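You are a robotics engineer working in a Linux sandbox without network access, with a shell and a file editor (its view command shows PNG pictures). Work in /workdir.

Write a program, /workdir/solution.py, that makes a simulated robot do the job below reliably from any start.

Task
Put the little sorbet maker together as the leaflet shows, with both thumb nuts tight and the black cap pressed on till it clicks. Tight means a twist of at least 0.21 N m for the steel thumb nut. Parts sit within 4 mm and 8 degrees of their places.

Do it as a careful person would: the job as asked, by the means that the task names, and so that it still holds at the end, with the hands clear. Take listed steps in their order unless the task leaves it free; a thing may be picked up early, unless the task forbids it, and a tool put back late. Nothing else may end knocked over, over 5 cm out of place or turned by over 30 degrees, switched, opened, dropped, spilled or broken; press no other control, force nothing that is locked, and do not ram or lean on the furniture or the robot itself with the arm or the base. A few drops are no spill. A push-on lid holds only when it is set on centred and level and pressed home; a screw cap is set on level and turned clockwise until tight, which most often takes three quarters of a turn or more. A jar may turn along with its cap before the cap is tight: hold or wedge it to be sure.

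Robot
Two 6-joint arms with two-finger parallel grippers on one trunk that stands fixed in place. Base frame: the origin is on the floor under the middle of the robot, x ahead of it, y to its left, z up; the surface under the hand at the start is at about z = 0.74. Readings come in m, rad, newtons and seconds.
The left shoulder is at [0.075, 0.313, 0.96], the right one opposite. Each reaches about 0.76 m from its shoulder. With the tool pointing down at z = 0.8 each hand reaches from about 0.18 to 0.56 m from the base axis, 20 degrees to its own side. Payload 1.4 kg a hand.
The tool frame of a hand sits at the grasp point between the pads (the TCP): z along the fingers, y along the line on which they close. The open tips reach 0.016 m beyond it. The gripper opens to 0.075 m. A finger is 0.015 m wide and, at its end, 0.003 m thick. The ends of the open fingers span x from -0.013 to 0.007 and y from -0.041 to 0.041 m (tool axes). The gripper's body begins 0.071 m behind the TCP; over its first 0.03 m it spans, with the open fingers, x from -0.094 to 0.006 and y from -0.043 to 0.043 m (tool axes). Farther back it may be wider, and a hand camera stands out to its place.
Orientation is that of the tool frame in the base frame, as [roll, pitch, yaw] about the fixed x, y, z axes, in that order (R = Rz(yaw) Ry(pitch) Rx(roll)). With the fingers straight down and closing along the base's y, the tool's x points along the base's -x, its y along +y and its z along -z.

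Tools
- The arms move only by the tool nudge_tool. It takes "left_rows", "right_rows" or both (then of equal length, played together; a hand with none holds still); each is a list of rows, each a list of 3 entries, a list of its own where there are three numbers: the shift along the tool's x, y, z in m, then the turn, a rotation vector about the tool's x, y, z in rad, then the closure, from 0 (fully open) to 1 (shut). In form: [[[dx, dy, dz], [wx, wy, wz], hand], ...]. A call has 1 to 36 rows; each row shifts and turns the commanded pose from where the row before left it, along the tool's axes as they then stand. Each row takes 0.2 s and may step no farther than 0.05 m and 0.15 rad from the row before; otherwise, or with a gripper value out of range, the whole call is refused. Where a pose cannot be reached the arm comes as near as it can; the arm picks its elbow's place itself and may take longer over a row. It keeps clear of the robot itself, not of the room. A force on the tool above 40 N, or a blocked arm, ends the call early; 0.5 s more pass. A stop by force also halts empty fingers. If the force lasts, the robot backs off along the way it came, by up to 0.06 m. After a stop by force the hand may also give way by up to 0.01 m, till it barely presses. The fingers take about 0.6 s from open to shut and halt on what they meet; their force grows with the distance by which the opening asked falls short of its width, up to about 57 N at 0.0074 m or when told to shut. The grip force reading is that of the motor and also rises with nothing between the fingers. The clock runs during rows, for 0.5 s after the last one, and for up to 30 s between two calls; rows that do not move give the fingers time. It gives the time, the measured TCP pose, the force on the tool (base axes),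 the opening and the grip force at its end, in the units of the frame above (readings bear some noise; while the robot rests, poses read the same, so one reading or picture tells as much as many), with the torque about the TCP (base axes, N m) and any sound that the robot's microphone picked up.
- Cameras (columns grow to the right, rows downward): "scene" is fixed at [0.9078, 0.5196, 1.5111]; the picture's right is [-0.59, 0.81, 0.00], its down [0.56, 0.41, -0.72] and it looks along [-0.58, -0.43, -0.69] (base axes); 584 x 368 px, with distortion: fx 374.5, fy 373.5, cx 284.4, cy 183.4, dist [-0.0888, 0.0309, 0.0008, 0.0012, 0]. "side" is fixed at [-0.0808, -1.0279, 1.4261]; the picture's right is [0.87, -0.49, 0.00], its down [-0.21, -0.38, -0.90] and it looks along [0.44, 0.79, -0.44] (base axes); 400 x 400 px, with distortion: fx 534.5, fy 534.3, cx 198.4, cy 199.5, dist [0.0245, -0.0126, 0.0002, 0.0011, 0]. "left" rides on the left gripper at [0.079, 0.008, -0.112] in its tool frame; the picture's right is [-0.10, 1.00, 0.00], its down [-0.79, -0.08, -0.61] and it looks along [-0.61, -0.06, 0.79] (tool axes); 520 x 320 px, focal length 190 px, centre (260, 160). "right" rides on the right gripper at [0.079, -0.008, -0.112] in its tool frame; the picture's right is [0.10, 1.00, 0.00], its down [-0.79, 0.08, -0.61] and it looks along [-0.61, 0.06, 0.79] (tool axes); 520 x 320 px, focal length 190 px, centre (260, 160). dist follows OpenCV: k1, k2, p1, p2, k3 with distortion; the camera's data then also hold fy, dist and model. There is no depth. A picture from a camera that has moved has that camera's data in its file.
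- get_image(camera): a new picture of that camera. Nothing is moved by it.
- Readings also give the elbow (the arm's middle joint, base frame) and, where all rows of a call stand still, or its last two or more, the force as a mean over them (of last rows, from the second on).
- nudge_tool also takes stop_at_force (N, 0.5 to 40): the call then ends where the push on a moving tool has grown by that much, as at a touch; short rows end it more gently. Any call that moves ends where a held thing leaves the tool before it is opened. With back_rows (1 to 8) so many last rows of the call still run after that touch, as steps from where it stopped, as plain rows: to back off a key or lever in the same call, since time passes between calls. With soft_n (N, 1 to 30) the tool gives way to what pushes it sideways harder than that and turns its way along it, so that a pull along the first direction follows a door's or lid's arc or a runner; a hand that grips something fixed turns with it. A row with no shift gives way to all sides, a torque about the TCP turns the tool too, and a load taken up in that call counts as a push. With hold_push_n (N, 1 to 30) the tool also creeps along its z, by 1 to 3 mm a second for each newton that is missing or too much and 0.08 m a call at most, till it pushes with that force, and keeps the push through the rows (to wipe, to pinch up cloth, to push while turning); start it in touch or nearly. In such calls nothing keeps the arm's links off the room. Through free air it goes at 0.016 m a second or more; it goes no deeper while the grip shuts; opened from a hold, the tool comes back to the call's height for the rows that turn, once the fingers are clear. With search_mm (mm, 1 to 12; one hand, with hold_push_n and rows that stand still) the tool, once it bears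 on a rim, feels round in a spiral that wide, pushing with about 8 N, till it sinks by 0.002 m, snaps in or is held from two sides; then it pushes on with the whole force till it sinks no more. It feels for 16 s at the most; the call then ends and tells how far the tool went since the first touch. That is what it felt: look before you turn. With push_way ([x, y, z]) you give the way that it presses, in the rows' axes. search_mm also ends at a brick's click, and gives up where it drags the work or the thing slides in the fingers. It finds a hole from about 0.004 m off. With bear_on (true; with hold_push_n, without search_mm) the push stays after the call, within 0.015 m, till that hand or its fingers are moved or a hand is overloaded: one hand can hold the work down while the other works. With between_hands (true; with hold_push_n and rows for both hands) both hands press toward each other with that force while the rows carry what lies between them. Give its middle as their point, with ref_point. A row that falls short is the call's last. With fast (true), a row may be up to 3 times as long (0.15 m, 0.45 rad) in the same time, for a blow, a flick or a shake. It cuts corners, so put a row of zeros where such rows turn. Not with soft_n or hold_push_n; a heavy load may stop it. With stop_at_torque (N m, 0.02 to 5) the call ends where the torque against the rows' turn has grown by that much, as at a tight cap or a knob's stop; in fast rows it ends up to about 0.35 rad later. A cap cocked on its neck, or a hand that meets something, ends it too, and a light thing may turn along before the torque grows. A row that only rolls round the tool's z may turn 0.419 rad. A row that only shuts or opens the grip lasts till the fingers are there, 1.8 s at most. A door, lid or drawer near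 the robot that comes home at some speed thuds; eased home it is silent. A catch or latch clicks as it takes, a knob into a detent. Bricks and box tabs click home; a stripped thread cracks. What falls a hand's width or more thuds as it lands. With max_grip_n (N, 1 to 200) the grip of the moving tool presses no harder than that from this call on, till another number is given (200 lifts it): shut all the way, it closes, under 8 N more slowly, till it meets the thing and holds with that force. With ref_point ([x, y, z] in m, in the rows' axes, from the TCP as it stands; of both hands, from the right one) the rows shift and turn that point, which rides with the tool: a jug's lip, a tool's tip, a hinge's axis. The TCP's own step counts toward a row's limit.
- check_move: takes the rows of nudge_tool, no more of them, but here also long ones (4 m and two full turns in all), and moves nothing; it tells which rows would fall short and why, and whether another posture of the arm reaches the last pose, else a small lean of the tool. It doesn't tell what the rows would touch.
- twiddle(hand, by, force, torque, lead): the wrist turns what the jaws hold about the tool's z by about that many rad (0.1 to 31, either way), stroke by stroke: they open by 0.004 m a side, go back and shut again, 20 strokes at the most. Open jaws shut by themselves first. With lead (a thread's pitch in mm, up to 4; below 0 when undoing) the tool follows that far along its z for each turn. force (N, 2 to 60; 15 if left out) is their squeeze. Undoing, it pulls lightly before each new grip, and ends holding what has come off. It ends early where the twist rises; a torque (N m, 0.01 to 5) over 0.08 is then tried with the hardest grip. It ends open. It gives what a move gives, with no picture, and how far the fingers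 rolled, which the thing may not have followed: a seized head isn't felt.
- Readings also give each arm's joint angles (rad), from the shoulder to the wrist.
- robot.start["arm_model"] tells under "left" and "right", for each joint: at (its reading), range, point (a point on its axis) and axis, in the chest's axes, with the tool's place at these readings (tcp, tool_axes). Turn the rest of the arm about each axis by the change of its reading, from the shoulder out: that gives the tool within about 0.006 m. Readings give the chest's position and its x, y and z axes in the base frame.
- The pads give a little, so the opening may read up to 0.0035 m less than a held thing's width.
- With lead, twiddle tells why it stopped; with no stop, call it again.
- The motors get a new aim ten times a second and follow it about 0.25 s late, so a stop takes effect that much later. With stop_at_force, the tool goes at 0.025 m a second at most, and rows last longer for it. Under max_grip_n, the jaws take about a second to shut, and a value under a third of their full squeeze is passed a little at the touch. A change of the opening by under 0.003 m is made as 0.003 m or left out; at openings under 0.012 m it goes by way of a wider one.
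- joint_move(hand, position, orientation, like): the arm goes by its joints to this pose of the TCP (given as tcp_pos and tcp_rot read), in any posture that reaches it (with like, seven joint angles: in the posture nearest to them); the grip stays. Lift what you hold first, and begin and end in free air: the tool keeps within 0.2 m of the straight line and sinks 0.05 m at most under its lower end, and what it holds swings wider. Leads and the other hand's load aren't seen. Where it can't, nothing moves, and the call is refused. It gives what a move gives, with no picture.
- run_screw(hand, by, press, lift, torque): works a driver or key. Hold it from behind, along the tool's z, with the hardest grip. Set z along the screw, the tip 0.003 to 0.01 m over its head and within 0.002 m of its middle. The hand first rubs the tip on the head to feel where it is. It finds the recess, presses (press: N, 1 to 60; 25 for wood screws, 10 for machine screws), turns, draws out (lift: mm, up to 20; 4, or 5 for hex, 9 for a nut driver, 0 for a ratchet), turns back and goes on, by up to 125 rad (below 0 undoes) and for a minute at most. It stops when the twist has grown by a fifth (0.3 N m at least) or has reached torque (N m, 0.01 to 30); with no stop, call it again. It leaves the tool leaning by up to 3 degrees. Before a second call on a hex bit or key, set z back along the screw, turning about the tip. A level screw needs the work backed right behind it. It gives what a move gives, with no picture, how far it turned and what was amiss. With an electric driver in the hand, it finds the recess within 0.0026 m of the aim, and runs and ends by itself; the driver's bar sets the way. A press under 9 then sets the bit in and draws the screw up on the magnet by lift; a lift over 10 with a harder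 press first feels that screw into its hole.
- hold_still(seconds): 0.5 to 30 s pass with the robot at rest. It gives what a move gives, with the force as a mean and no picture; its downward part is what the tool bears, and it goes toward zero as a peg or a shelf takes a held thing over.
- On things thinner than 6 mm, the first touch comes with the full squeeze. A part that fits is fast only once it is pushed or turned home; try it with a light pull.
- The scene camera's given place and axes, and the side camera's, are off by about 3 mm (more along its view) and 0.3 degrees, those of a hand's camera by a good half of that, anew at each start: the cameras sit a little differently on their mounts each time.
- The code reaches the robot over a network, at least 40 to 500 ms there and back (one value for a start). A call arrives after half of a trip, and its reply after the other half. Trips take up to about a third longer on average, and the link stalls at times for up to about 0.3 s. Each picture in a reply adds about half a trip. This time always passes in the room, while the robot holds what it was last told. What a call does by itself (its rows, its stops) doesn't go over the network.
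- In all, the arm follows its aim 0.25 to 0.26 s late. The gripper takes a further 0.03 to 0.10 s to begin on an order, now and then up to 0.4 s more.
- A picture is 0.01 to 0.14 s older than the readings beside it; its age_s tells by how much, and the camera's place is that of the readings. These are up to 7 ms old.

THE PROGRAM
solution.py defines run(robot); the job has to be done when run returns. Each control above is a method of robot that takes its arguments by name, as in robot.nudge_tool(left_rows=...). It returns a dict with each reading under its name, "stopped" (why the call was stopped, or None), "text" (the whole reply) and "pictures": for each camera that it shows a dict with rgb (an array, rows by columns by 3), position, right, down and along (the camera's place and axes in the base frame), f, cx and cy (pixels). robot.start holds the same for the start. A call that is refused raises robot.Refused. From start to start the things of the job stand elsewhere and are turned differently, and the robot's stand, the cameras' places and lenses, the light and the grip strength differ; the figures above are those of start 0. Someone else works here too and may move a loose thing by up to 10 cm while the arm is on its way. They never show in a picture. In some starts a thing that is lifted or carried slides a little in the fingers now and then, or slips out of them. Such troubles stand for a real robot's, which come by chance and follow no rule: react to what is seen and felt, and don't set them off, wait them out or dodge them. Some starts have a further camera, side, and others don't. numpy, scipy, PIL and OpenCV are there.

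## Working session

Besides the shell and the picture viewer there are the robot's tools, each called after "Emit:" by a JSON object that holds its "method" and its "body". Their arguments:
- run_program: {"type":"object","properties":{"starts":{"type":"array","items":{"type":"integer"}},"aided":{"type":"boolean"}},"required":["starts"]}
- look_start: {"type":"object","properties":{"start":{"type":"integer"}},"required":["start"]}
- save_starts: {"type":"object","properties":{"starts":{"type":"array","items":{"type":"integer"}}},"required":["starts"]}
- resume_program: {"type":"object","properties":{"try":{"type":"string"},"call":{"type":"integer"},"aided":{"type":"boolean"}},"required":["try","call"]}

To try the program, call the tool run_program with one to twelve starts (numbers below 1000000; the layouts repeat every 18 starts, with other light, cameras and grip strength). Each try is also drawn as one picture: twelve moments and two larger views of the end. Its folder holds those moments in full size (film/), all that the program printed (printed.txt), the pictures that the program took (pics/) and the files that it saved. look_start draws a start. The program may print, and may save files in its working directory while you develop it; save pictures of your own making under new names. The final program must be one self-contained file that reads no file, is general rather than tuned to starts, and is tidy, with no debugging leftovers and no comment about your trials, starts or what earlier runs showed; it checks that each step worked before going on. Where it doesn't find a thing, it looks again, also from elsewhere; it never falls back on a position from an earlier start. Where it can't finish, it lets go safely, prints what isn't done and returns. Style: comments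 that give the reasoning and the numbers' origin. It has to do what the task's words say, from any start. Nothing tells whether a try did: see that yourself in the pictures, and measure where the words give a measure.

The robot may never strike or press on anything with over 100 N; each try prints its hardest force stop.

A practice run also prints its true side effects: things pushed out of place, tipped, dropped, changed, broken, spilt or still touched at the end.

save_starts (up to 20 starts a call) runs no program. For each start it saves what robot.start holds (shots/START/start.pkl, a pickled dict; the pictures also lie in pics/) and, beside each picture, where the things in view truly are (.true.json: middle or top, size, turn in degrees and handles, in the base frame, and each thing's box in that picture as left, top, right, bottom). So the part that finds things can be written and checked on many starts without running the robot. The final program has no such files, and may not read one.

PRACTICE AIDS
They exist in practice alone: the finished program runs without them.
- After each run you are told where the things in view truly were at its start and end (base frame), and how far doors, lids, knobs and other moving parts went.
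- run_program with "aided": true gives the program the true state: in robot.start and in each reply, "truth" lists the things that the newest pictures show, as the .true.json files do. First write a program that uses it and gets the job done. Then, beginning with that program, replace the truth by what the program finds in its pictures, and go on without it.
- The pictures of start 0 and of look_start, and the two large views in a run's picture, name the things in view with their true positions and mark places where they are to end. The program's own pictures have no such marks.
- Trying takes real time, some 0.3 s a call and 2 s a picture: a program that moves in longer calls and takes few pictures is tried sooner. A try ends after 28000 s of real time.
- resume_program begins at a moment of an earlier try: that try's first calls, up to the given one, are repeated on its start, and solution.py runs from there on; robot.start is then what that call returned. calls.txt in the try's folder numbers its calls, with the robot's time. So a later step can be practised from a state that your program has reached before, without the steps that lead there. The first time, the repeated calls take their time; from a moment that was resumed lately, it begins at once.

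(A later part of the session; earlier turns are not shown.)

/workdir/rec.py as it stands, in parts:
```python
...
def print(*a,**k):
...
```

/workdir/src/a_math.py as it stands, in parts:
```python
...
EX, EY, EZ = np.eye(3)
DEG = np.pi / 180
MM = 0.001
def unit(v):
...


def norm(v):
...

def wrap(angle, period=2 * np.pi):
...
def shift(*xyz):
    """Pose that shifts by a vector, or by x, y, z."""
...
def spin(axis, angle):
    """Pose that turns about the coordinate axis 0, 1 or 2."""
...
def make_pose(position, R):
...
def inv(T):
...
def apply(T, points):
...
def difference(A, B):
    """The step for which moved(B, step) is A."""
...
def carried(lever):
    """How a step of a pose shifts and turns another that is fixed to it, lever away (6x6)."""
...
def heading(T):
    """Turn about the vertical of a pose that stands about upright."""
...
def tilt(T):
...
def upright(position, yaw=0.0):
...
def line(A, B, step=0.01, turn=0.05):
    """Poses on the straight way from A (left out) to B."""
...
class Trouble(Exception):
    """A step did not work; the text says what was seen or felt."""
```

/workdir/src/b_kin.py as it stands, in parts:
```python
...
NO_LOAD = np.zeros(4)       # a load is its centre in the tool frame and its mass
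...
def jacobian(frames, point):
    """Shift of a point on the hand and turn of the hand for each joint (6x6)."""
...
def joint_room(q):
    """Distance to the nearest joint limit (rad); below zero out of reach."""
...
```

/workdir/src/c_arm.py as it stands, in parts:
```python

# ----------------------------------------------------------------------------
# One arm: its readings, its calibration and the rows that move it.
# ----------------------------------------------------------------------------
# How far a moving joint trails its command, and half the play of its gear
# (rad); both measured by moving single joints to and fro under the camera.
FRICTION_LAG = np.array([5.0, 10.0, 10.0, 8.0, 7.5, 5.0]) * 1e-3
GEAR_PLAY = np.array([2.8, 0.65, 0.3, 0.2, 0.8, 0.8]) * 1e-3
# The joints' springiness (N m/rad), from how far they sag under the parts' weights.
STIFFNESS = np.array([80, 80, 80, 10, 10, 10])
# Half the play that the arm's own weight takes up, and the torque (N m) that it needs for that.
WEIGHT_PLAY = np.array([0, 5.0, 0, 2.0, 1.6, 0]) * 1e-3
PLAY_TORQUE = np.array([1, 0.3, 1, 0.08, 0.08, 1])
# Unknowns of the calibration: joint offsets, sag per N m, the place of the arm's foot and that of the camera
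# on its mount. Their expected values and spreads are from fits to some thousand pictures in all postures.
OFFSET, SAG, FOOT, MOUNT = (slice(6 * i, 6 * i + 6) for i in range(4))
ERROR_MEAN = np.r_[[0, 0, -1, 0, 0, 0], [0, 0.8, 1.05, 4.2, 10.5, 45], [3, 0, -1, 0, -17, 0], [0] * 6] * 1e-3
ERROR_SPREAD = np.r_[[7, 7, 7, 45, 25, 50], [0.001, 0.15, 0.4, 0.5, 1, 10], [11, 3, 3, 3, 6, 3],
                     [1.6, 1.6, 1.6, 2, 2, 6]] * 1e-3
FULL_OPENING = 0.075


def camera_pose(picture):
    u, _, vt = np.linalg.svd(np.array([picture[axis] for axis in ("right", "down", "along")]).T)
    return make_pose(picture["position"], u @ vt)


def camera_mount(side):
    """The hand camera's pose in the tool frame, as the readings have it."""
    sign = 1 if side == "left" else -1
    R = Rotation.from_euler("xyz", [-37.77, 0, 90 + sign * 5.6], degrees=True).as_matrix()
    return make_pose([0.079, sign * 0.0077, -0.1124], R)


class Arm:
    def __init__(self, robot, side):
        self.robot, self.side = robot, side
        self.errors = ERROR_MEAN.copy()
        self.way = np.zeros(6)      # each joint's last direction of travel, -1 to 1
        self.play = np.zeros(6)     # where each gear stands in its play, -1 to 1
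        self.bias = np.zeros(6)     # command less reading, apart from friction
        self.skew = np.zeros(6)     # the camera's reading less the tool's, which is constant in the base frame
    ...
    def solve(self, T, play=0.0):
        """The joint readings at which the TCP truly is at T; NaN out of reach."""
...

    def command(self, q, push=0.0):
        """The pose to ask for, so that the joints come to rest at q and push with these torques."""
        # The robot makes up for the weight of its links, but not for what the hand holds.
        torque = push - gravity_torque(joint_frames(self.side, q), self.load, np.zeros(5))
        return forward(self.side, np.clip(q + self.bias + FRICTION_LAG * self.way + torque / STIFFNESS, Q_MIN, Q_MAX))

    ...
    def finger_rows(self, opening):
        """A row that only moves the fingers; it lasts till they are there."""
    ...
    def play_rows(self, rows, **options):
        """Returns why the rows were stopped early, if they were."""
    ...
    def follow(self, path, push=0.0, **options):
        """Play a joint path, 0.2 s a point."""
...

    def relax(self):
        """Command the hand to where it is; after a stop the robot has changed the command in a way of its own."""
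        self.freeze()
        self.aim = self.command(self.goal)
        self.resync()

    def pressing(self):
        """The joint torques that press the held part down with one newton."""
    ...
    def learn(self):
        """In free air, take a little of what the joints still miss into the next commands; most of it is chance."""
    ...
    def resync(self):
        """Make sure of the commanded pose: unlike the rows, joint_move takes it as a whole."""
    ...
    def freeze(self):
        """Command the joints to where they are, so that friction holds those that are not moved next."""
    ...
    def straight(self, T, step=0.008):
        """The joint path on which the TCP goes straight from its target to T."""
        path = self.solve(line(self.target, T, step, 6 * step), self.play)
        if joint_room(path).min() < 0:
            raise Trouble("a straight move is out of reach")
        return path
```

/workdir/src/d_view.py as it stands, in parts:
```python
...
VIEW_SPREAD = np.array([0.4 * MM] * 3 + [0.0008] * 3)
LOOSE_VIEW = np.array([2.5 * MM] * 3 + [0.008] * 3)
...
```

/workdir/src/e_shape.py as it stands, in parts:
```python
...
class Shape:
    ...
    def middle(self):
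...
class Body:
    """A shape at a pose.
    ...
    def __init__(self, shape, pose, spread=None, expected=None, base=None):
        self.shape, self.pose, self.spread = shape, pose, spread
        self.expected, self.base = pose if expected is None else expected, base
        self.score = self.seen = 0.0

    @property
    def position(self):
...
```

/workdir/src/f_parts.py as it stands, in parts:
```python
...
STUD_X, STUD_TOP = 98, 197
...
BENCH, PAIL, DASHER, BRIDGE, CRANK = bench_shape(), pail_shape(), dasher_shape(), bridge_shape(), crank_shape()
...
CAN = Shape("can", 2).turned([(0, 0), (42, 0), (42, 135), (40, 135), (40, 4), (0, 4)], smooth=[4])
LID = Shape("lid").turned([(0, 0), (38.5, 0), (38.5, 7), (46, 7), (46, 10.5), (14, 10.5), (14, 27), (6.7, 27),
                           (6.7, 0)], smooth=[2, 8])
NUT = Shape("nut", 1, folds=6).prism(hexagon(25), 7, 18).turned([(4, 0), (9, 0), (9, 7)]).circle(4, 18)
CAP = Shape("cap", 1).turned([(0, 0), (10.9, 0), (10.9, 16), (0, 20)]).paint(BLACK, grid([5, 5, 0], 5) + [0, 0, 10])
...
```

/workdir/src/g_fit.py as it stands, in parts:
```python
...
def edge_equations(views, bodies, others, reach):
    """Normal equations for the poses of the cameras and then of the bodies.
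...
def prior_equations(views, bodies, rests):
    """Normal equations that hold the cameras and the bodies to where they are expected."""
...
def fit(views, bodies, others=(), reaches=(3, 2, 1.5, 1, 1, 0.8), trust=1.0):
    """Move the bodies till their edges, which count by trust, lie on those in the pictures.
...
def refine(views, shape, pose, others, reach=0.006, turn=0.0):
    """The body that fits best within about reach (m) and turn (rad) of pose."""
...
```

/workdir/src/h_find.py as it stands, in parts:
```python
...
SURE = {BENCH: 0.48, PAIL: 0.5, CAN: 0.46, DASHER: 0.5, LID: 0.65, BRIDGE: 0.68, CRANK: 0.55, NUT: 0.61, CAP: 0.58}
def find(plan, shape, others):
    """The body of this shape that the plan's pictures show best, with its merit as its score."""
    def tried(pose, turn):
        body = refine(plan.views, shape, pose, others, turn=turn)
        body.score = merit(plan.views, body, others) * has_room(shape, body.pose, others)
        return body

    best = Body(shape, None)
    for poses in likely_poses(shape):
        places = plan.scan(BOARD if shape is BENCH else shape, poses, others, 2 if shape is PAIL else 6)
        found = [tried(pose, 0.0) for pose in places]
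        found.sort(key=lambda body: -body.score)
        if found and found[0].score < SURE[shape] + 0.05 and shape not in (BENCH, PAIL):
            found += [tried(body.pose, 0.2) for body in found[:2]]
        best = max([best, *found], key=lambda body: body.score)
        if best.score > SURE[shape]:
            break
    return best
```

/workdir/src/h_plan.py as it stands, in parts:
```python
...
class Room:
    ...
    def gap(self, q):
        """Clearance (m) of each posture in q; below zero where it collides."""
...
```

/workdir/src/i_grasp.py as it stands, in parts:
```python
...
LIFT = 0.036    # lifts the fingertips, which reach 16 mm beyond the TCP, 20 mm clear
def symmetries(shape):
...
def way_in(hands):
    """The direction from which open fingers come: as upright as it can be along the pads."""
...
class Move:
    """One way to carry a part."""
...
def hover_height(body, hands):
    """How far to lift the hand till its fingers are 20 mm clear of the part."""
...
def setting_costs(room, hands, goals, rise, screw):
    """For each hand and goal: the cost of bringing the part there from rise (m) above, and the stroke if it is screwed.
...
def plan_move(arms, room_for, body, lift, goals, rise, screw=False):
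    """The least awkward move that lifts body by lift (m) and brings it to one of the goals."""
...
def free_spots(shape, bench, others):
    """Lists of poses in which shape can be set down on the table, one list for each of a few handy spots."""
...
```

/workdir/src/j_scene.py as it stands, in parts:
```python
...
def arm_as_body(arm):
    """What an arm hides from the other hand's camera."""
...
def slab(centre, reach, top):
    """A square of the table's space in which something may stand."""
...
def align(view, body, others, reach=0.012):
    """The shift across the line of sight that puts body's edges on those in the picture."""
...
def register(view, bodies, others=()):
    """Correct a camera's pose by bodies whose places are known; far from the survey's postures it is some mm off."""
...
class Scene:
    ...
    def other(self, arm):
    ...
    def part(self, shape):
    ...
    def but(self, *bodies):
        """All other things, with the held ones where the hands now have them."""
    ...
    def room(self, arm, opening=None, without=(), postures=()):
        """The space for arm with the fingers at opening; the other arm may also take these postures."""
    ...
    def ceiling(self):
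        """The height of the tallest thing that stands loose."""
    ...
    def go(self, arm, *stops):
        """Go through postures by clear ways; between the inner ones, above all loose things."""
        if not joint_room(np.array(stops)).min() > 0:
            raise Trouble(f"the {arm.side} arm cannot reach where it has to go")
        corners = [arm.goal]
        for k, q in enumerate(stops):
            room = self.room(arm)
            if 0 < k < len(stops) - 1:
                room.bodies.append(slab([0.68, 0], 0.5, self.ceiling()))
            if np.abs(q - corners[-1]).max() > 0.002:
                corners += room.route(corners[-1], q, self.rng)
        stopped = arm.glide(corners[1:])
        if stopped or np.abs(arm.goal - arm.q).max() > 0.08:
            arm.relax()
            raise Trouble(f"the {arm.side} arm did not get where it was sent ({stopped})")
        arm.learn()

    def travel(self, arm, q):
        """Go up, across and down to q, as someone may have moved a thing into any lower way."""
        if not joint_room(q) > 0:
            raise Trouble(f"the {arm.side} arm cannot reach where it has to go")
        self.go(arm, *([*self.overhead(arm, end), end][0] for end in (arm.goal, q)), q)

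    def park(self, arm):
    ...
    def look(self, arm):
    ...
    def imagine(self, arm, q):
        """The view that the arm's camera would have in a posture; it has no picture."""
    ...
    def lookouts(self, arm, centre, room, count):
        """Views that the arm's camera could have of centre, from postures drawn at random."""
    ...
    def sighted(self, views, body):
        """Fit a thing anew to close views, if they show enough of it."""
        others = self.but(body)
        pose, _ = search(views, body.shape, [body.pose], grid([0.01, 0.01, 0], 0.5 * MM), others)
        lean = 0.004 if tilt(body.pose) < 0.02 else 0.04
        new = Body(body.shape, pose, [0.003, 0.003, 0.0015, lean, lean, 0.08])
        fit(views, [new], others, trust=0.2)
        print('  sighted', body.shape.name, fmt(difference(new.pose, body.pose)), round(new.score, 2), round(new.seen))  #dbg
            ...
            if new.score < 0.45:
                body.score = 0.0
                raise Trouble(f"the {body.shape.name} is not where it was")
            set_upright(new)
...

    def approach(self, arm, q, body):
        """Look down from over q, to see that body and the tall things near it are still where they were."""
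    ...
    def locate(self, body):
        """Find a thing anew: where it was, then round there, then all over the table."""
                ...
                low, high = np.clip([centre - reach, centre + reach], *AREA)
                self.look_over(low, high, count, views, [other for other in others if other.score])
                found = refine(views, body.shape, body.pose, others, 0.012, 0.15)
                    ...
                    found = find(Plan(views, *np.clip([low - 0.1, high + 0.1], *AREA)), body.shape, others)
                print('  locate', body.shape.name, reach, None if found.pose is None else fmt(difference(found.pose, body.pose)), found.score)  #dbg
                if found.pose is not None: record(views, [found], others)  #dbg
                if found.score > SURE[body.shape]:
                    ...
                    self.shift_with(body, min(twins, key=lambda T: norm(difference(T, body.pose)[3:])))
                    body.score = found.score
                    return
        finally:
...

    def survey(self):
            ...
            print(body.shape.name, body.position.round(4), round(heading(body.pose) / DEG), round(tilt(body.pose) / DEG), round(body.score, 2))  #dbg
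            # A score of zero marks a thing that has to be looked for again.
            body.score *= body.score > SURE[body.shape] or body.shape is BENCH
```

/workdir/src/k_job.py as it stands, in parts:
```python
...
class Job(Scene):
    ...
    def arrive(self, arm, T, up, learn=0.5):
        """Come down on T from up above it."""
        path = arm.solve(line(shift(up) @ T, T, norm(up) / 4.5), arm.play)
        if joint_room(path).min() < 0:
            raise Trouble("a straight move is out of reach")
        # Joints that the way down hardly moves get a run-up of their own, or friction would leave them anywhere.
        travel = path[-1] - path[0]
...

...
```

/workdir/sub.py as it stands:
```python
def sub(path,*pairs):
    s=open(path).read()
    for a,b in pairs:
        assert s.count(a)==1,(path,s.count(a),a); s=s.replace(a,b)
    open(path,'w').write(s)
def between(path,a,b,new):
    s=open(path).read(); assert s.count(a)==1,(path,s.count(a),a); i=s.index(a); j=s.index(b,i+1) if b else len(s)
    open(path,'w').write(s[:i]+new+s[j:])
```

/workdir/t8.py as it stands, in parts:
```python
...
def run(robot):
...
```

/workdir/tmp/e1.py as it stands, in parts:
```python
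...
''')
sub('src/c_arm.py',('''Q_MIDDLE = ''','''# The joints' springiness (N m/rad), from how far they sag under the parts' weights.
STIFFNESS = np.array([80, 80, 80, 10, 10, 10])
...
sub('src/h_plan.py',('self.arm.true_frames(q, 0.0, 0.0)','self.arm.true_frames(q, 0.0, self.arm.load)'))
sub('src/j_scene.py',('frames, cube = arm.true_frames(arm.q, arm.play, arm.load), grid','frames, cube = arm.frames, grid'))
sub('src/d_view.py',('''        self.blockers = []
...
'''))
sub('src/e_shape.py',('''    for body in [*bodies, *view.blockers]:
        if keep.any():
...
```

```bash
cd /workdir && python3 - <<'E'
from sub import *
sub('src/e_shape.py',('''        self.score = self.seen = 0.0
''','''        self.score = self.seen = 0.0
        self.lost = False       # whether it has to be looked for anew
'''))
sub('src/h_find.py',('best = Body(shape, None)','best = Body(shape, shift(0, 0, -1))'))
sub('src/j_scene.py',('                body.score = 0.0\n','                body.lost = True\n'),
('[other for other in others if other.score]','[other for other in others if not other.lost]'),
("None if found.pose is None else fmt","fmt"),("if found.pose is not None: record","record"),
('                    body.score = found.score\n','                    body.lost = False\n'),
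('''            # A score of zero marks a thing that has to be looked for again.
            body.score *= body.score > SURE[body.shape] or body.shape is BENCH
''','''            body.lost = body.score < SURE[body.shape] and body.shape is not BENCH
'''),('slab([0.68, 0], 0.5, self.ceiling())','slab([0.98, 0], 0.8, self.ceiling())'))
open('src/k_job.py','w').write('''
# ----------------------------------------------------------------------------
# The job.
# ----------------------------------------------------------------------------
def fmt(v, k=1e3): return np.round(np.asarray(v) * k, 1).tolist()  #dbg
def record(*args): pass  #dbg


class Step:
    """How a part goes in (lengths in mm).

    It ends with its origin at x and height in the pail's frame, and has play there. On the way down it passes
    entries: what it meets, at which height of that, and the play there if it is so little that it needs care.
    """

    def __init__(self, shape, mass, height, play, entries, x=0, yaw=0.0):
        self.shape, self.mass, self.height, self.play = shape, mass, height * MM, play * MM
        self.entries = [(target, level * MM, room * MM) for target, level, room in entries]
        # It comes from 20 mm over its first entry, and over the pail's rim.
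        self.top = (max(FLOOR[entries[0][0]] + entries[0][1], 145) + 20) * MM
        # All the right ways to sit; round parts and the nuts may come at any heading.
        self.keyed = shape in (DASHER, BRIDGE, CRANK)
        self.seats = upright(np.array([x, 0, height]) * MM, yaw) @ symmetries(PAIL if self.keyed else CAN)
        # The points of the part that have to be in line, in its own frame.
        self.probes = np.array([[x, 0, 0] for x in ((-STUD_X, STUD_X) if shape is BRIDGE else (0,))]) * MM


# The leaflet's order. The masses are from how far the arm sags, the plays from the shapes.
FLOOR = {PAIL: 0, CAN: 14, DASHER: 18, CRANK: 184}
STEPS = [Step(CAN, 0.28, 14, 1.3, [(PAIL, 30, 1.3)]),
         Step(DASHER, 0.15, 18, 5, [(CAN, 135, 0)]),
         Step(LID, 0.16, 142, 2.5, [(DASHER, 189, 0), (DASHER, 178, 0), (DASHER, 158, 0), (CAN, 135, 1.5)]),
         Step(BRIDGE, 0.42, 172, 0.9, [(DASHER, 196, 0), (DASHER, 185, 0), (PAIL, STUD_TOP, 0.9), (DASHER, 165, 0)]),
         Step(NUT, 0.05, 184, 0.2, [(PAIL, STUD_TOP, 0.6)], x=STUD_X),
         Step(NUT, 0.05, 184, 0.2, [(PAIL, STUD_TOP, 0.6)], x=-STUD_X),
         Step(CRANK, 0.1, 184, 2.5, [(DASHER, 196, 1.0), (DASHER, 185, 0)], yaw=90 * DEG),
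         Step(CAP, 0.01, 203, 2.5, [(CRANK, 30, 0.8)])]
HOVER = 4.5 * MM
HUB = 9 * MM        # the crank sags on its square, so only the middle of its hub tells where the shaft is
# A nut drops till its foot is at THREAD and then sinks by PITCH a turn.
THREAD, PITCH = 191.5 * MM, 1.25 * MM
FLAT = 60 * DEG


class Fitting:
    """A held part on its way to its seat."""

    def __init__(self, scene, move, step):
        self.scene, self.arm, self.step, self.pail = scene, move.arm, step, scene.part(PAIL)
        self.seat = inv(self.pail.pose) @ move.goal

    def at(self, shape, height):
        """The part's pose when its origin is at this height of the pail or of a thing in it."""
        target, pivot = self.scene.part(shape), HUB if shape is CRANK else height
        pose = self.pail.pose @ self.seat
        pose[:3, 3] = apply(target.pose, np.r_[self.seat[:2, 3], pivot]) + (height - pivot) * EZ
        if self.step.shape is CRANK:
            pose = pose @ spin(2, wrap(heading(target.pose) - heading(pose), 90 * DEG))
        return pose

    def hand(self, shape, height):
        return self.at(shape, height) @ inv(self.arm.grip)

    def above(self, shape, height):
        """How far the part's highest probe is above that."""
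        probes = self.step.probes
        return (apply(self.arm.pose @ self.arm.grip, probes) - apply(self.at(shape, height), probes))[:, 2].max()


class Job(Scene):
    # ---- Taking and leaving parts ----
    def arrive(self, arm, T, up):
        """Come down on T from up above it."""
        path = arm.solve(line(shift(up) @ T, T, norm(up) / 4.5), arm.play)
        if joint_room(path).min() < 0:
            raise Trouble("a straight move is out of reach")
        # Joints that the way down hardly moves get a run-up of their own, or friction would leave them anywhere.
        travel = path[-1] - path[0]
        way = np.where(np.abs(travel) > 0.004, np.sign(travel), np.where(arm.way < 0, -1, 1))
        path -= np.outer(np.linspace(1, 0, len(path)), way * np.maximum(0.016 - np.abs(travel), 0))
        path[-1] = arm.solve(T, way)
        back = np.linspace(arm.goal, path[0], 2 + int(np.abs(path[0] - arm.goal).max() / 0.04))[1:]
        arm.run([*back, path[0], *path[1:-1], (path[-2] + 3 * path[-1]) / 4, path[-1]])
        print('   arrive', fmt(difference(arm.pose, T)), fmt(arm.q - arm.goal), fmt(arm.bias))  #dbg
        arm.learn()

    def grasp(self, move, mass):
        """Close the fingers on a part."""
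        arm, body = move.arm, move.body
        self.park(self.other(arm))
        arm.closure, arm.opening = 1 - move.opening / FULL_OPENING, max(arm.opening, move.opening)
        up, height = way_in(body.pose @ move.hand), hover_height(body, body.pose @ move.hand)

        def hand(over):
            return shift(up * over) @ body.pose @ move.hand

        first = self.approach(arm, arm.reach(hand(height)), body)
        self.go(arm, arm.reach(hand(height)))
        arm.resync()
        first.spread = 2.5 * VIEW_SPREAD
        self.sighted([first, self.look(arm)], body)
        for _ in range(3):
            self.arrive(arm, hand(height - 0.016), up * 0.02)
            if norm(difference(arm.pose, arm.target)[:3]) < 0.3 * (move.opening - move.width) - MM:
                break
        arm.run(arm.straight(hand(0), 0.006))
        miss = difference(hand(0), arm.pose)[:3]
        if norm(miss) > 1.5 * MM:
            arm.run(arm.straight(shift(np.clip(0.7 * miss, -0.003, 0.003)) @ arm.target, 0.001))
        print('  at pick', fmt(miss), fmt(difference(arm.pose, hand(0))))  #dbg
        arm.play_rows(arm.finger_rows(0), max_grip_n=200)
        print('  closed', fmt(difference(arm.pose, hand(0))), arm.opening, arm.reply[arm.side + '_grasp_force'])  #dbg
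        if not max(move.width - 0.006, 0.0025) < arm.opening < move.width + 0.004:
            body.lost = True
            raise Trouble(f"the fingers closed to {arm.opening / MM:.0f} mm on the {body.shape.name}")
        arm.held, arm.grip = body, inv(arm.pose) @ body.pose
        arm.load = np.r_[apply(arm.grip, body.shape.middle), mass]

    def lift(self, arm, height):
        arm.run(arm.straight(shift(0, 0, height) @ arm.target, 0.006))
        print('  lifted', fmt(difference(arm.pose, arm.target)), arm.opening, fmt(arm.force, 1))  #dbg
        self.check_grip(arm, self.look(arm))

    def check_grip(self, arm, view):
        """See how the part sits in the fingers; it may have slid in them, or out of them."""
        body = arm.held
        others = self.but(body)
        # A small part's lean hardly shows, so it counts as unchanged unless another one fits clearly better.
        lean = 0.012 if body.shape in (NUT, CAP, LID) else 0.03
        new = Body(body.shape, shift(align(view, body, others, 0.004)) @ body.pose, [0.0012] * 3 + [lean] * 3, body.pose)
        fit([view], [new], others, trust=0.2)
        print('  grip', fmt(difference(new.pose, body.pose)), round(new.score, 2), round(new.seen), arm.opening)  #dbg
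        if new.score < 0.62 and new.seen > 15:
            slid = refine([view], body.shape, body.pose, others, 0.01, 0.2)
            print('  slid?', fmt(difference(slid.pose, body.pose)), round(slid.score, 2), round(slid.seen))  #dbg
            new = slid if slid.score > new.score + 0.1 and slid.seen > 15 else new
        record([view], [new], others)  #dbg
        if arm.opening < 0.0025:
            arm.held, arm.load, body.lost = None, NO_LOAD, True
            raise Trouble(f"the {body.shape.name} has slipped out of the fingers")
        arm.grip = inv(view.tool) @ new.pose

    def release(self, arm, opening):
        body = arm.held
        body.pose = arm.pose @ arm.grip
        arm.held, arm.load = None, NO_LOAD
        arm.freeze()
        arm.play_rows(arm.rows([arm.goal]) + arm.finger_rows(opening))
        T = arm.target
        arm.run(arm.straight(shift(way_in(T) * hover_height(body, T)) @ T, 0.008))

    def set_down(self, move):
        """Put the held part on the table."""
        arm, body = move.arm, move.body
        self.travel(arm, arm.reach(shift(0, 0, LIFT) @ move.goal @ inv(arm.grip)))
        self.check_grip(arm, self.look(arm))
        arm.run(arm.straight(shift(0, 0, -0.003) @ move.goal @ inv(arm.grip), 0.004))
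        self.release(arm, move.opening)
        body.pose = move.goal
        self.sighted([self.look(arm)], body)

    # ---- Measuring a part against the pail, with both hands' cameras ----
    def loosen(self, body, spread):
        """The bodies for a fit: body, the pail about where it is, and its contents where they sit in it."""
        pail = self.part(PAIL)
        pail.expected, pail.spread = upright(pail.position, heading(pail.pose)), [0.002] * 3 + [0.003, 0.003, 0.01]
        body.expected, body.spread = body.pose, spread
        return [body, *self.assembled]

    def bring_observer(self, fitting):
        """Put the other hand's camera where it best tells how the held part lies to what it has to meet."""
        arm, step, observer = fitting.arm, fitting.step, self.other(fitting.arm)
        shape, height, _ = max(step.entries, key=lambda entry: entry[2])
        postures = [arm.reach(fitting.hand(*place)) for place in ((shape, height + HOVER), (PAIL, step.top), (PAIL, step.height))]
        others = self.but(arm.held, *self.assembled)
        own, hand = self.imagine(arm, postures[0]), arm_as_body(arm)
        own.blockers, hand.pose = [], own.tool
        bodies = self.loosen(Body(step.shape, own.tool @ arm.grip), [0.002] * 3 + [0.02] * 3)
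        # How the probes shift against the target when the cameras and the bodies move; height matters less.
        probes, target = apply(bodies[0].pose, step.probes), self.scene_index(bodies, shape)
        J = np.zeros((len(probes), 2 + len(bodies), 3, 6))
        for k, sign in ((0, 1), (target, -1)):
            J[:, 2 + k] = [sign * carried(probe - bodies[k].position)[:3] * [[1], [1], [0.4]] for probe in probes]
        J = J.swapaxes(1, 2).reshape(3 * len(probes), -1)
        centre = probes.mean(0)
        options = [view for view in self.lookouts(observer, centre, self.room(observer, postures=postures), 120)
                   if unit(view.camera[:3, 3] - centre)[2] > 0.15][:50]
        if not options:
            raise Trouble(f"the {observer.side} hand finds no place to watch from")
        options[0].spread = LOOSE_VIEW
        known = prior_equations([own, options[0]], bodies, np.zeros((2, 6)))[0]
        index = np.r_[0:6, 12:len(known)]
        known[np.ix_(index, index)] += 0.03 * edge_equations([own], bodies, others, 1)[0]

        def doubt(view):
            view.blockers, H = [hand], known.copy()
            H[6:, 6:] += 0.03 * edge_equations([view], bodies, others, 1)[0]
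            return np.trace(J @ np.linalg.solve(H, J.T))

        best = min(options, key=doubt)
        print('  observer options', len(options), best.q.round(2), fmt(best.camera[:3, 3] - centre), fmt(np.sqrt(doubt(best) / len(probes))))  #dbg
        self.travel(observer, best.q)

    def measure(self, arm, body):
        """Fit the part, the pail and its contents to both hands' pictures; the working hand's camera sets the frame."""
        pail, own = self.part(PAIL), self.look(arm)
        if arm.held:
            self.check_grip(arm, own)
        self.sighted([own], pail)
        side, others = self.look(self.other(arm)), self.but(body, *self.assembled)
        register(side, self.assembled, [body, *others])
        lean = 0.04 if not arm.held else 0.012 if body.shape in (NUT, CAP, LID) else 0.02
        bodies = self.loosen(body, [0.002] * 3 + [lean] * 3)
        old = [b.pose for b in bodies]  #dbg
        cameras = fit([own, side], bodies, others, trust=0.1)
        for b, o in zip(bodies, old): print('  measured', b.shape.name, fmt(difference(b.pose, o)), round(b.score, 2), round(b.seen), fmt(difference(inv(pail.pose) @ b.pose, np.eye(4))) if b is not pail else (fmt(b.position), fmt(tilt(b.pose)), fmt(side.rest))) if b.seen > 10 else 0  #dbg
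        record([own, side], bodies, others, cameras)  #dbg
        if pail.score < 0.45:
            pail.lost = True
            raise Trouble("the pail is not where it was")
        if arm.held:
            arm.grip = inv(own.tool) @ body.pose

    def settle(self, body, fitting):
        """Check that a part that was let go sits right, and from then on fit it as riding on the pail."""
        step, rest = fitting.step, inv(fitting.pail.pose) @ body.pose
        miss = difference(rest, fitting.seat)
        print('  released at', fmt(miss))  #dbg
        # A part that has caught on something is 7 mm high at the least; the crank sags by 4 degrees.
        if (body.score < 0.35 or norm(miss[:2]) > step.play + 0.003 or abs(miss[2]) > 0.0035
                or norm(miss[3:] * [1, 1, step.keyed]) > 7.5 * DEG):
            body.lost = body.score < 0.45
            raise Trouble(f"the {body.shape.name} does not sit right")
        position = fitting.seat[:3, 3] + np.r_[miss[:2], 0] * min(1, step.play / norm(miss[:2]))
        body.expected = make_pose(position, rest[:3, :3]) if body.shape is CRANK else upright(position, heading(rest))
        lean = 0.015 if body.shape is CRANK else 0.002
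        body.base, body.spread = fitting.pail, [0.3 * MM + 0.25 * step.play] * 2 + [0.4 * MM, lean, lean, 0.02]
        self.assembled.append(body)
        # What goes over the dasher's shaft pulls it to within a millimetre of its own middle.
        if body.shape in (LID, BRIDGE, CRANK):
            dasher = self.part(DASHER)
            dasher.expected = upright(np.r_[apply(body.expected, HUB * EZ)[:2], FLOOR[DASHER] * MM], heading(dasher.expected))
            dasher.spread = [0.7 * MM] * 2 + dasher.spread[2:]

    # ---- Fitting a part ----
    def trim(self, arm, probes, wanted, tolerance):
        """Set the wrist so that the shoulder alone will lower the probes (tool frame) onto the wanted points.

        A joint that moves stops anywhere within some mrad, but one at rest stays put. So only the joints that
        have to are moved, again and again till the readings agree.
        """
        joints = np.arange(3, 4 + len(probes))
        for _ in range(9):
            now = apply(arm.pose, probes)
            J = np.array([jacobian(arm.frames, point)[:3] for point in now])
            dip = (wanted - now)[:, 2].mean() / J[:, 2, 1].mean()
            miss = (now + J[..., 1] * dip - wanted)[:, :2]
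            print('    trim', fmt(miss), fmt((now - wanted)[:, 2]))  #dbg
            levers = J[:, :2, joints].reshape(-1, len(joints))
            change = np.zeros(6)
            change[joints] = np.linalg.lstsq(levers, -miss.ravel(), rcond=None)[0]
            change[joints] *= np.abs(change[joints]) * np.abs(levers).max(0) > 0.4 * tolerance
            if norm(miss).max() < tolerance or not change.any():
                return
            arm.freeze()
            goal = arm.goal + np.clip(change, -0.04, 0.04)
            run_up = np.sign(change) * np.maximum(np.abs(goal - arm.goal), 0.016)
            arm.run([goal - run_up * share for share in (1, 1, 0.7, 0.4, 0.15, 0)])
            arm.bias += 0.2 * np.clip(arm.goal - arm.q, -0.01, 0.01) * (change != 0)

    def dip(self, fitting, shape, height):
        """Lower the part past an entry by the shoulder alone, which is about level with it; tells if it went in."""
        arm = fitting.arm
        arm.freeze()
        for drop in (fitting.above(shape, height) + 0.006, 0.004):
            turn = drop / arm.pressing()[1]
            arm.run(np.linspace(arm.goal, arm.goal + turn * np.eye(6)[1], 5)[1:])
            print('  dip', shape.name, fmt(height), fmt(apply(arm.pose @ arm.grip, fitting.step.probes) - apply(fitting.at(shape, height), fitting.step.probes)), fmt(arm.force, 1))  #dbg
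            # Friction holds a free part back by up to 3 mm; one that is stuck stays about level with the entry.
            if not -0.004 < fitting.above(shape, height) < -0.001:
                break
        return fitting.above(shape, height) < -0.004

    def sink(self, fitting, shape, height):
        """Lower the part straight past an entry; tells if it went in."""
        for depth in (0.006, 0.009):
            fitting.arm.run(fitting.arm.straight(fitting.hand(shape, height - depth), 0.004))
            print('  sink', shape.name, fmt(height), fmt(fitting.above(shape, height)))  #dbg
            if not -0.004 < fitting.above(shape, height) < -0.001:
                break
        return fitting.above(shape, height) < -0.004

    def feel_for(self, fitting, shape, height):
        """Rub the part on the entry in a widening spiral, so that it drops in where it is nearly in line."""
        arm = fitting.arm
        # The arm gives 5 mm a newton sideways, so the part's own spiral is some millimetres narrower.
        rows = np.arange(1, 61)
        radius = np.interp(rows, [0, 6, 54, 60], [0, 0.002, 0.008, 0])
        twist = (0.12 if fitting.step.shape is CRANK else 0.02) * np.sin(0.47 * rows) * np.minimum(radius / 0.004, 1)
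        circles = shift(radius[:, None] * np.c_[np.cos(0.8 * rows), np.sin(0.8 * rows), 0 * rows])
        path = arm.reach(circles @ fitting.at(shape, height) @ spin(2, twist) @ inv(arm.grip))
        arm.run(path, np.outer(np.interp(rows, [0, 3, 57, 60], [0, 2.5, 2.5, 0]), arm.pressing()))
        print('  felt', fmt(difference(arm.pose @ arm.grip, fitting.at(shape, height))))  #dbg
        return self.sink(fitting, shape, height)

    def enter(self, fitting, shape, height, play):
        """Bring the held part past one entry; tells if that worked."""
        arm, step = fitting.arm, fitting.step
        if fitting.above(shape, height) > 0.025:
            arm.run(arm.straight(fitting.hand(shape, height + HOVER + 0.012)))
        if not play:
            if step.entries[0][:2] == (shape, height):
                self.arrive(arm, fitting.hand(shape, height + HOVER), 0.012 * EZ)
            return self.sink(fitting, shape, height) or self.feel_for(fitting, shape, height)
        for _ in range(2):
            self.arrive(arm, fitting.hand(shape, height + HOVER), 0.012 * EZ)
            self.measure(arm, arm.held)
            self.trim(arm, apply(arm.grip, step.probes), apply(fitting.at(shape, height), step.probes), 0.5 * play)
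            if self.dip(fitting, shape, height) or self.feel_for(fitting, shape, height):
                return True
        return False

    def insert(self, fitting):
        """Carry the held part over its place and lower it through all entries."""
        arm, step = fitting.arm, fitting.step
        self.park(self.other(arm))
        self.check_grip(arm, self.approach(arm, arm.reach(fitting.hand(PAIL, step.top)), fitting.pail))
        self.go(arm, arm.reach(fitting.hand(PAIL, step.top)))
        arm.resync()
        for _ in range(2):
            self.bring_observer(fitting)
            self.measure(arm, arm.held)
            if all(self.enter(fitting, *entry) for entry in step.entries):
                return
            arm.run(arm.straight(fitting.hand(PAIL, step.top)))
        raise Trouble(f"the {step.shape.name} does not go in")

    def screw(self, fitting, move):
        """Run a nut down its stud stroke by stroke, and tighten it."""

    def press(self, fitting):
        """Push the held cap down, harder and harder, till it clicks."""
        arm = fitting.arm
        arm.run(arm.straight(fitting.hand(CRANK, 0.019), 0.004))
        down, force, clicked = arm.pressing(), 0, False
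        while force < 36 and not clicked:
            arm.run([arm.goal] * 4, np.outer(force + np.arange(1, 5), down))
            force, clicked = force + 4, "click" in arm.reply["text"]
            print('  press', force, fmt(fitting.above(CRANK, 0.019)), fmt(difference(arm.pose, arm.target)), fmt(arm.force, 1))  #dbg
        arm.run([arm.goal] * 4, np.outer(force * np.array([0.7, 0.4, 0.2, 0]), down))
        if not clicked:
            raise Trouble("the cap has not clicked")

    def place(self, move, step, started):
        """Bring the held part to its seat, unless it is started there already; fasten it, let go and check it."""
        arm, fitting = move.arm, Fitting(self, move, step)
        if started:
            self.bring_observer(fitting)
        else:
            self.insert(fitting)
        try:
            if step.shape is NUT:
                self.screw(fitting, move)
            elif step.shape is CAP:
                self.press(fitting)
            else:
                arm.run(arm.straight(fitting.hand(PAIL, step.height - 0.003), 0.004))
            print('  seat', fmt(difference(arm.pose @ arm.grip, fitting.at(PAIL, step.height))), fmt(arm.force, 1))  #dbg
        finally:
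            self.release(arm, move.opening)
        self.measure(arm, move.body)
        self.settle(move.body, fitting)

    # ---- Choosing what to do next ----
    def started(self, body, step):
        """Whether a nut or the cap is on its pin already, so that it must not be pulled at."""
        miss = difference(inv(self.part(PAIL).pose) @ body.pose, step.seats[0])
        return body.shape in (NUT, CAP) and norm(miss[:2]) < 0.005 and abs(miss[2]) < 0.011 and tilt(body.pose) < 0.2

    def lift_for(self, body, step):
        """How far a part has to be lifted; one that has caught in the pail must go back past all entries."""
        x, y, z = apply(inv(self.part(PAIL).pose), body.position)
        return max(LIFT, step.top - z) if np.hypot(x, y) < 0.075 or z > 0.1 else LIFT

    def move_to_seat(self, body, step):
        return plan_move(self.arms, self.room, body, self.lift_for(body, step), self.part(PAIL).pose @ step.seats,
                         step.top - step.height, step.shape is NUT)

    def move_aside(self, body, step):
        """A move to a spot on the table from which the part can then be taken to its seat."""
        for poses in itertools.islice(free_spots(body.shape, self.part(BENCH), self.but(body)), 8):
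            move, pose = plan_move(self.arms, self.room, body, self.lift_for(body, step), poses, LIFT), body.pose
            if move.arm:
                body.pose = move.goal
                useful, body.pose = self.move_to_seat(body, step).arm, pose
                if useful:
                    return move
        return Move()

    def move_held(self, arm, goals, rise, screw=False):
        """The best move to one of the goals with the hold that the arm has."""
        opening, hand = arm.opening + 0.016, inv(arm.grip)
        costs, strokes = setting_costs(self.room(arm, opening, [arm.held]), hand[None], goals, rise, screw)
        k = costs.argmin()
        return Move(costs[0, k], arm, arm.held, arm.opening, opening, hand, goals[k], strokes[0, k]) if costs[0, k] < np.inf else Move()

    def put_aside(self, arm):
        self.park(self.other(arm))
        for poses in free_spots(arm.held.shape, self.part(BENCH), self.but(arm.held)):
            if (move := self.move_held(arm, poses, LIFT)).arm:
                return self.set_down(move)
        raise Trouble(f"there is no room to set the {arm.held.shape.name} down")

    def advance(self, step, keep_hold):
        """Make one move toward the end of a step."""
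        bodies = [body for body in self.things if body.shape is step.shape and body not in self.assembled]
        for body in self.but(*(arm.held for arm in self.arms)):
            if body.lost and (body.shape in (PAIL, CAN, DASHER) or all(each.lost for each in bodies) and body in bodies):
                self.locate(body)
        for arm in self.arms:
            if arm.held:
                move = self.move_held(arm, self.part(PAIL).pose @ step.seats, step.top - step.height, step.shape is NUT)
                return self.place(move, step, False) if move.arm and keep_hold else self.put_aside(arm)
        for arm in self.arms:
            self.park(arm)
        bodies = [body for body in bodies if self.started(body, step)] or [body for body in bodies if not body.lost]
        move = min((self.move_to_seat(body, step) for body in bodies), key=lambda move: move.cost)
        direct = move.arm is not None
        if not direct:
            move = min((self.move_aside(body, step) for body in bodies), key=lambda move: move.cost)
        if not move.arm:
            raise Trouble(f"no way was found to take the {step.shape.name}")
        print(step.shape.name, move.arm.side, round(move.cost, 1), 'direct', direct, 'width', fmt(move.width), 'pitch', round(np.arccos(-(move.goal @ move.hand)[2, 2]) / DEG), 't', move.arm.reply['t'])  #dbg
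        body = move.body
        started, lift = direct and self.started(body, step), self.lift_for(body, step)
        if started:
            body.pose = min(body.pose @ symmetries(body.shape), key=lambda T: (heading(move.goal) - heading(T)) % (2 * np.pi))
        self.grasp(move, step.mass)
        if not started:
            self.lift(move.arm, lift)
        return self.place(move, step, started) if direct else self.set_down(move)

    def back_off(self):
        """After a trouble: open empty fingers, and raise the hands straight up out of the work."""
        for arm in self.arms:
            if arm.held and arm.opening < 0.0025:
                arm.held.lost, arm.held, arm.load = True, None, NO_LOAD
            arm.freeze()
            if not arm.held and arm.closure > 0.9:
                arm.play_rows(arm.finger_rows(arm.opening + 0.016))
            lowest = apply(arm.pose, self.room(arm).hand[:, :3])[:, 2].min()
            path = arm.solve(line(arm.target, shift(0, 0, max(self.ceiling() + 0.01 - lowest, 0)) @ arm.target), arm.play)
            arm.follow(list(itertools.takewhile(lambda q: joint_room(q) > 0.02 and self.room(arm).gap(q)[0] > -0.01, path)))

    def do(self, step):
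        count, keep_hold = len(self.assembled), False
        for _ in range(8):
            try:
                self.advance(step, keep_hold)
            except Trouble as trouble:
                print("Trouble:", trouble, 't', max(a.reply['t'] for a in self.arms))  #dbg
                # If only the pail has moved, the hold on the part is as good as before.
                reason, keep_hold = trouble, self.part(PAIL).lost
                self.back_off()
            if len(self.assembled) > count:
                return
        raise Trouble(f"the {step.shape.name} is not in its place")
''')
sub('src/k_job.py',("self.scene_index(bodies, shape)","bodies.index(self.part(shape))"))
sub('src/c_arm.py',('''    def relax(self):''','''    def run(self, path, push=0.0):
        """Play a joint path on which nothing should stop the arm."""
        if stopped := self.follow(path, push):
            raise Trouble(f"the {self.side} arm was {stopped}")

    def relax(self):'''),
('''    def command(self, q, push=0.0):''','''    def reach(self, T):
        """As solve, for poses that the arm has to reach."""
        q = self.solve(T, self.play)
        if not joint_room(q).min() > 0:
            raise Trouble(f"the {self.side} arm cannot reach where it has to go")
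        return q

    def command(self, q, push=0.0):'''),
('''        path = self.solve(line(self.target, T, step, 6 * step), self.play)
        if joint_room(path).min() < 0:
            raise Trouble("a straight move is out of reach")
        return path''','''        return self.reach(line(self.target, T, step, 6 * step))'''))
sub('src/k_job.py',('''        path = arm.solve(line(shift(up) @ T, T, norm(up) / 4.5), arm.play)
        if joint_room(path).min() < 0:
            raise Trouble("a straight move is out of reach")
''','''        path = arm.reach(line(shift(up) @ T, T, norm(up) / 4.5))
'''))
sub('src/j_scene.py',('''        if not joint_room(np.array(stops)).min() > 0:
            raise Trouble(f"the {arm.side} arm cannot reach where it has to go")
''',''),('''        if not joint_room(q) > 0:
            raise Trouble(f"the {arm.side} arm cannot reach where it has to go")
''',''))
E
```

```text
(no output)
```

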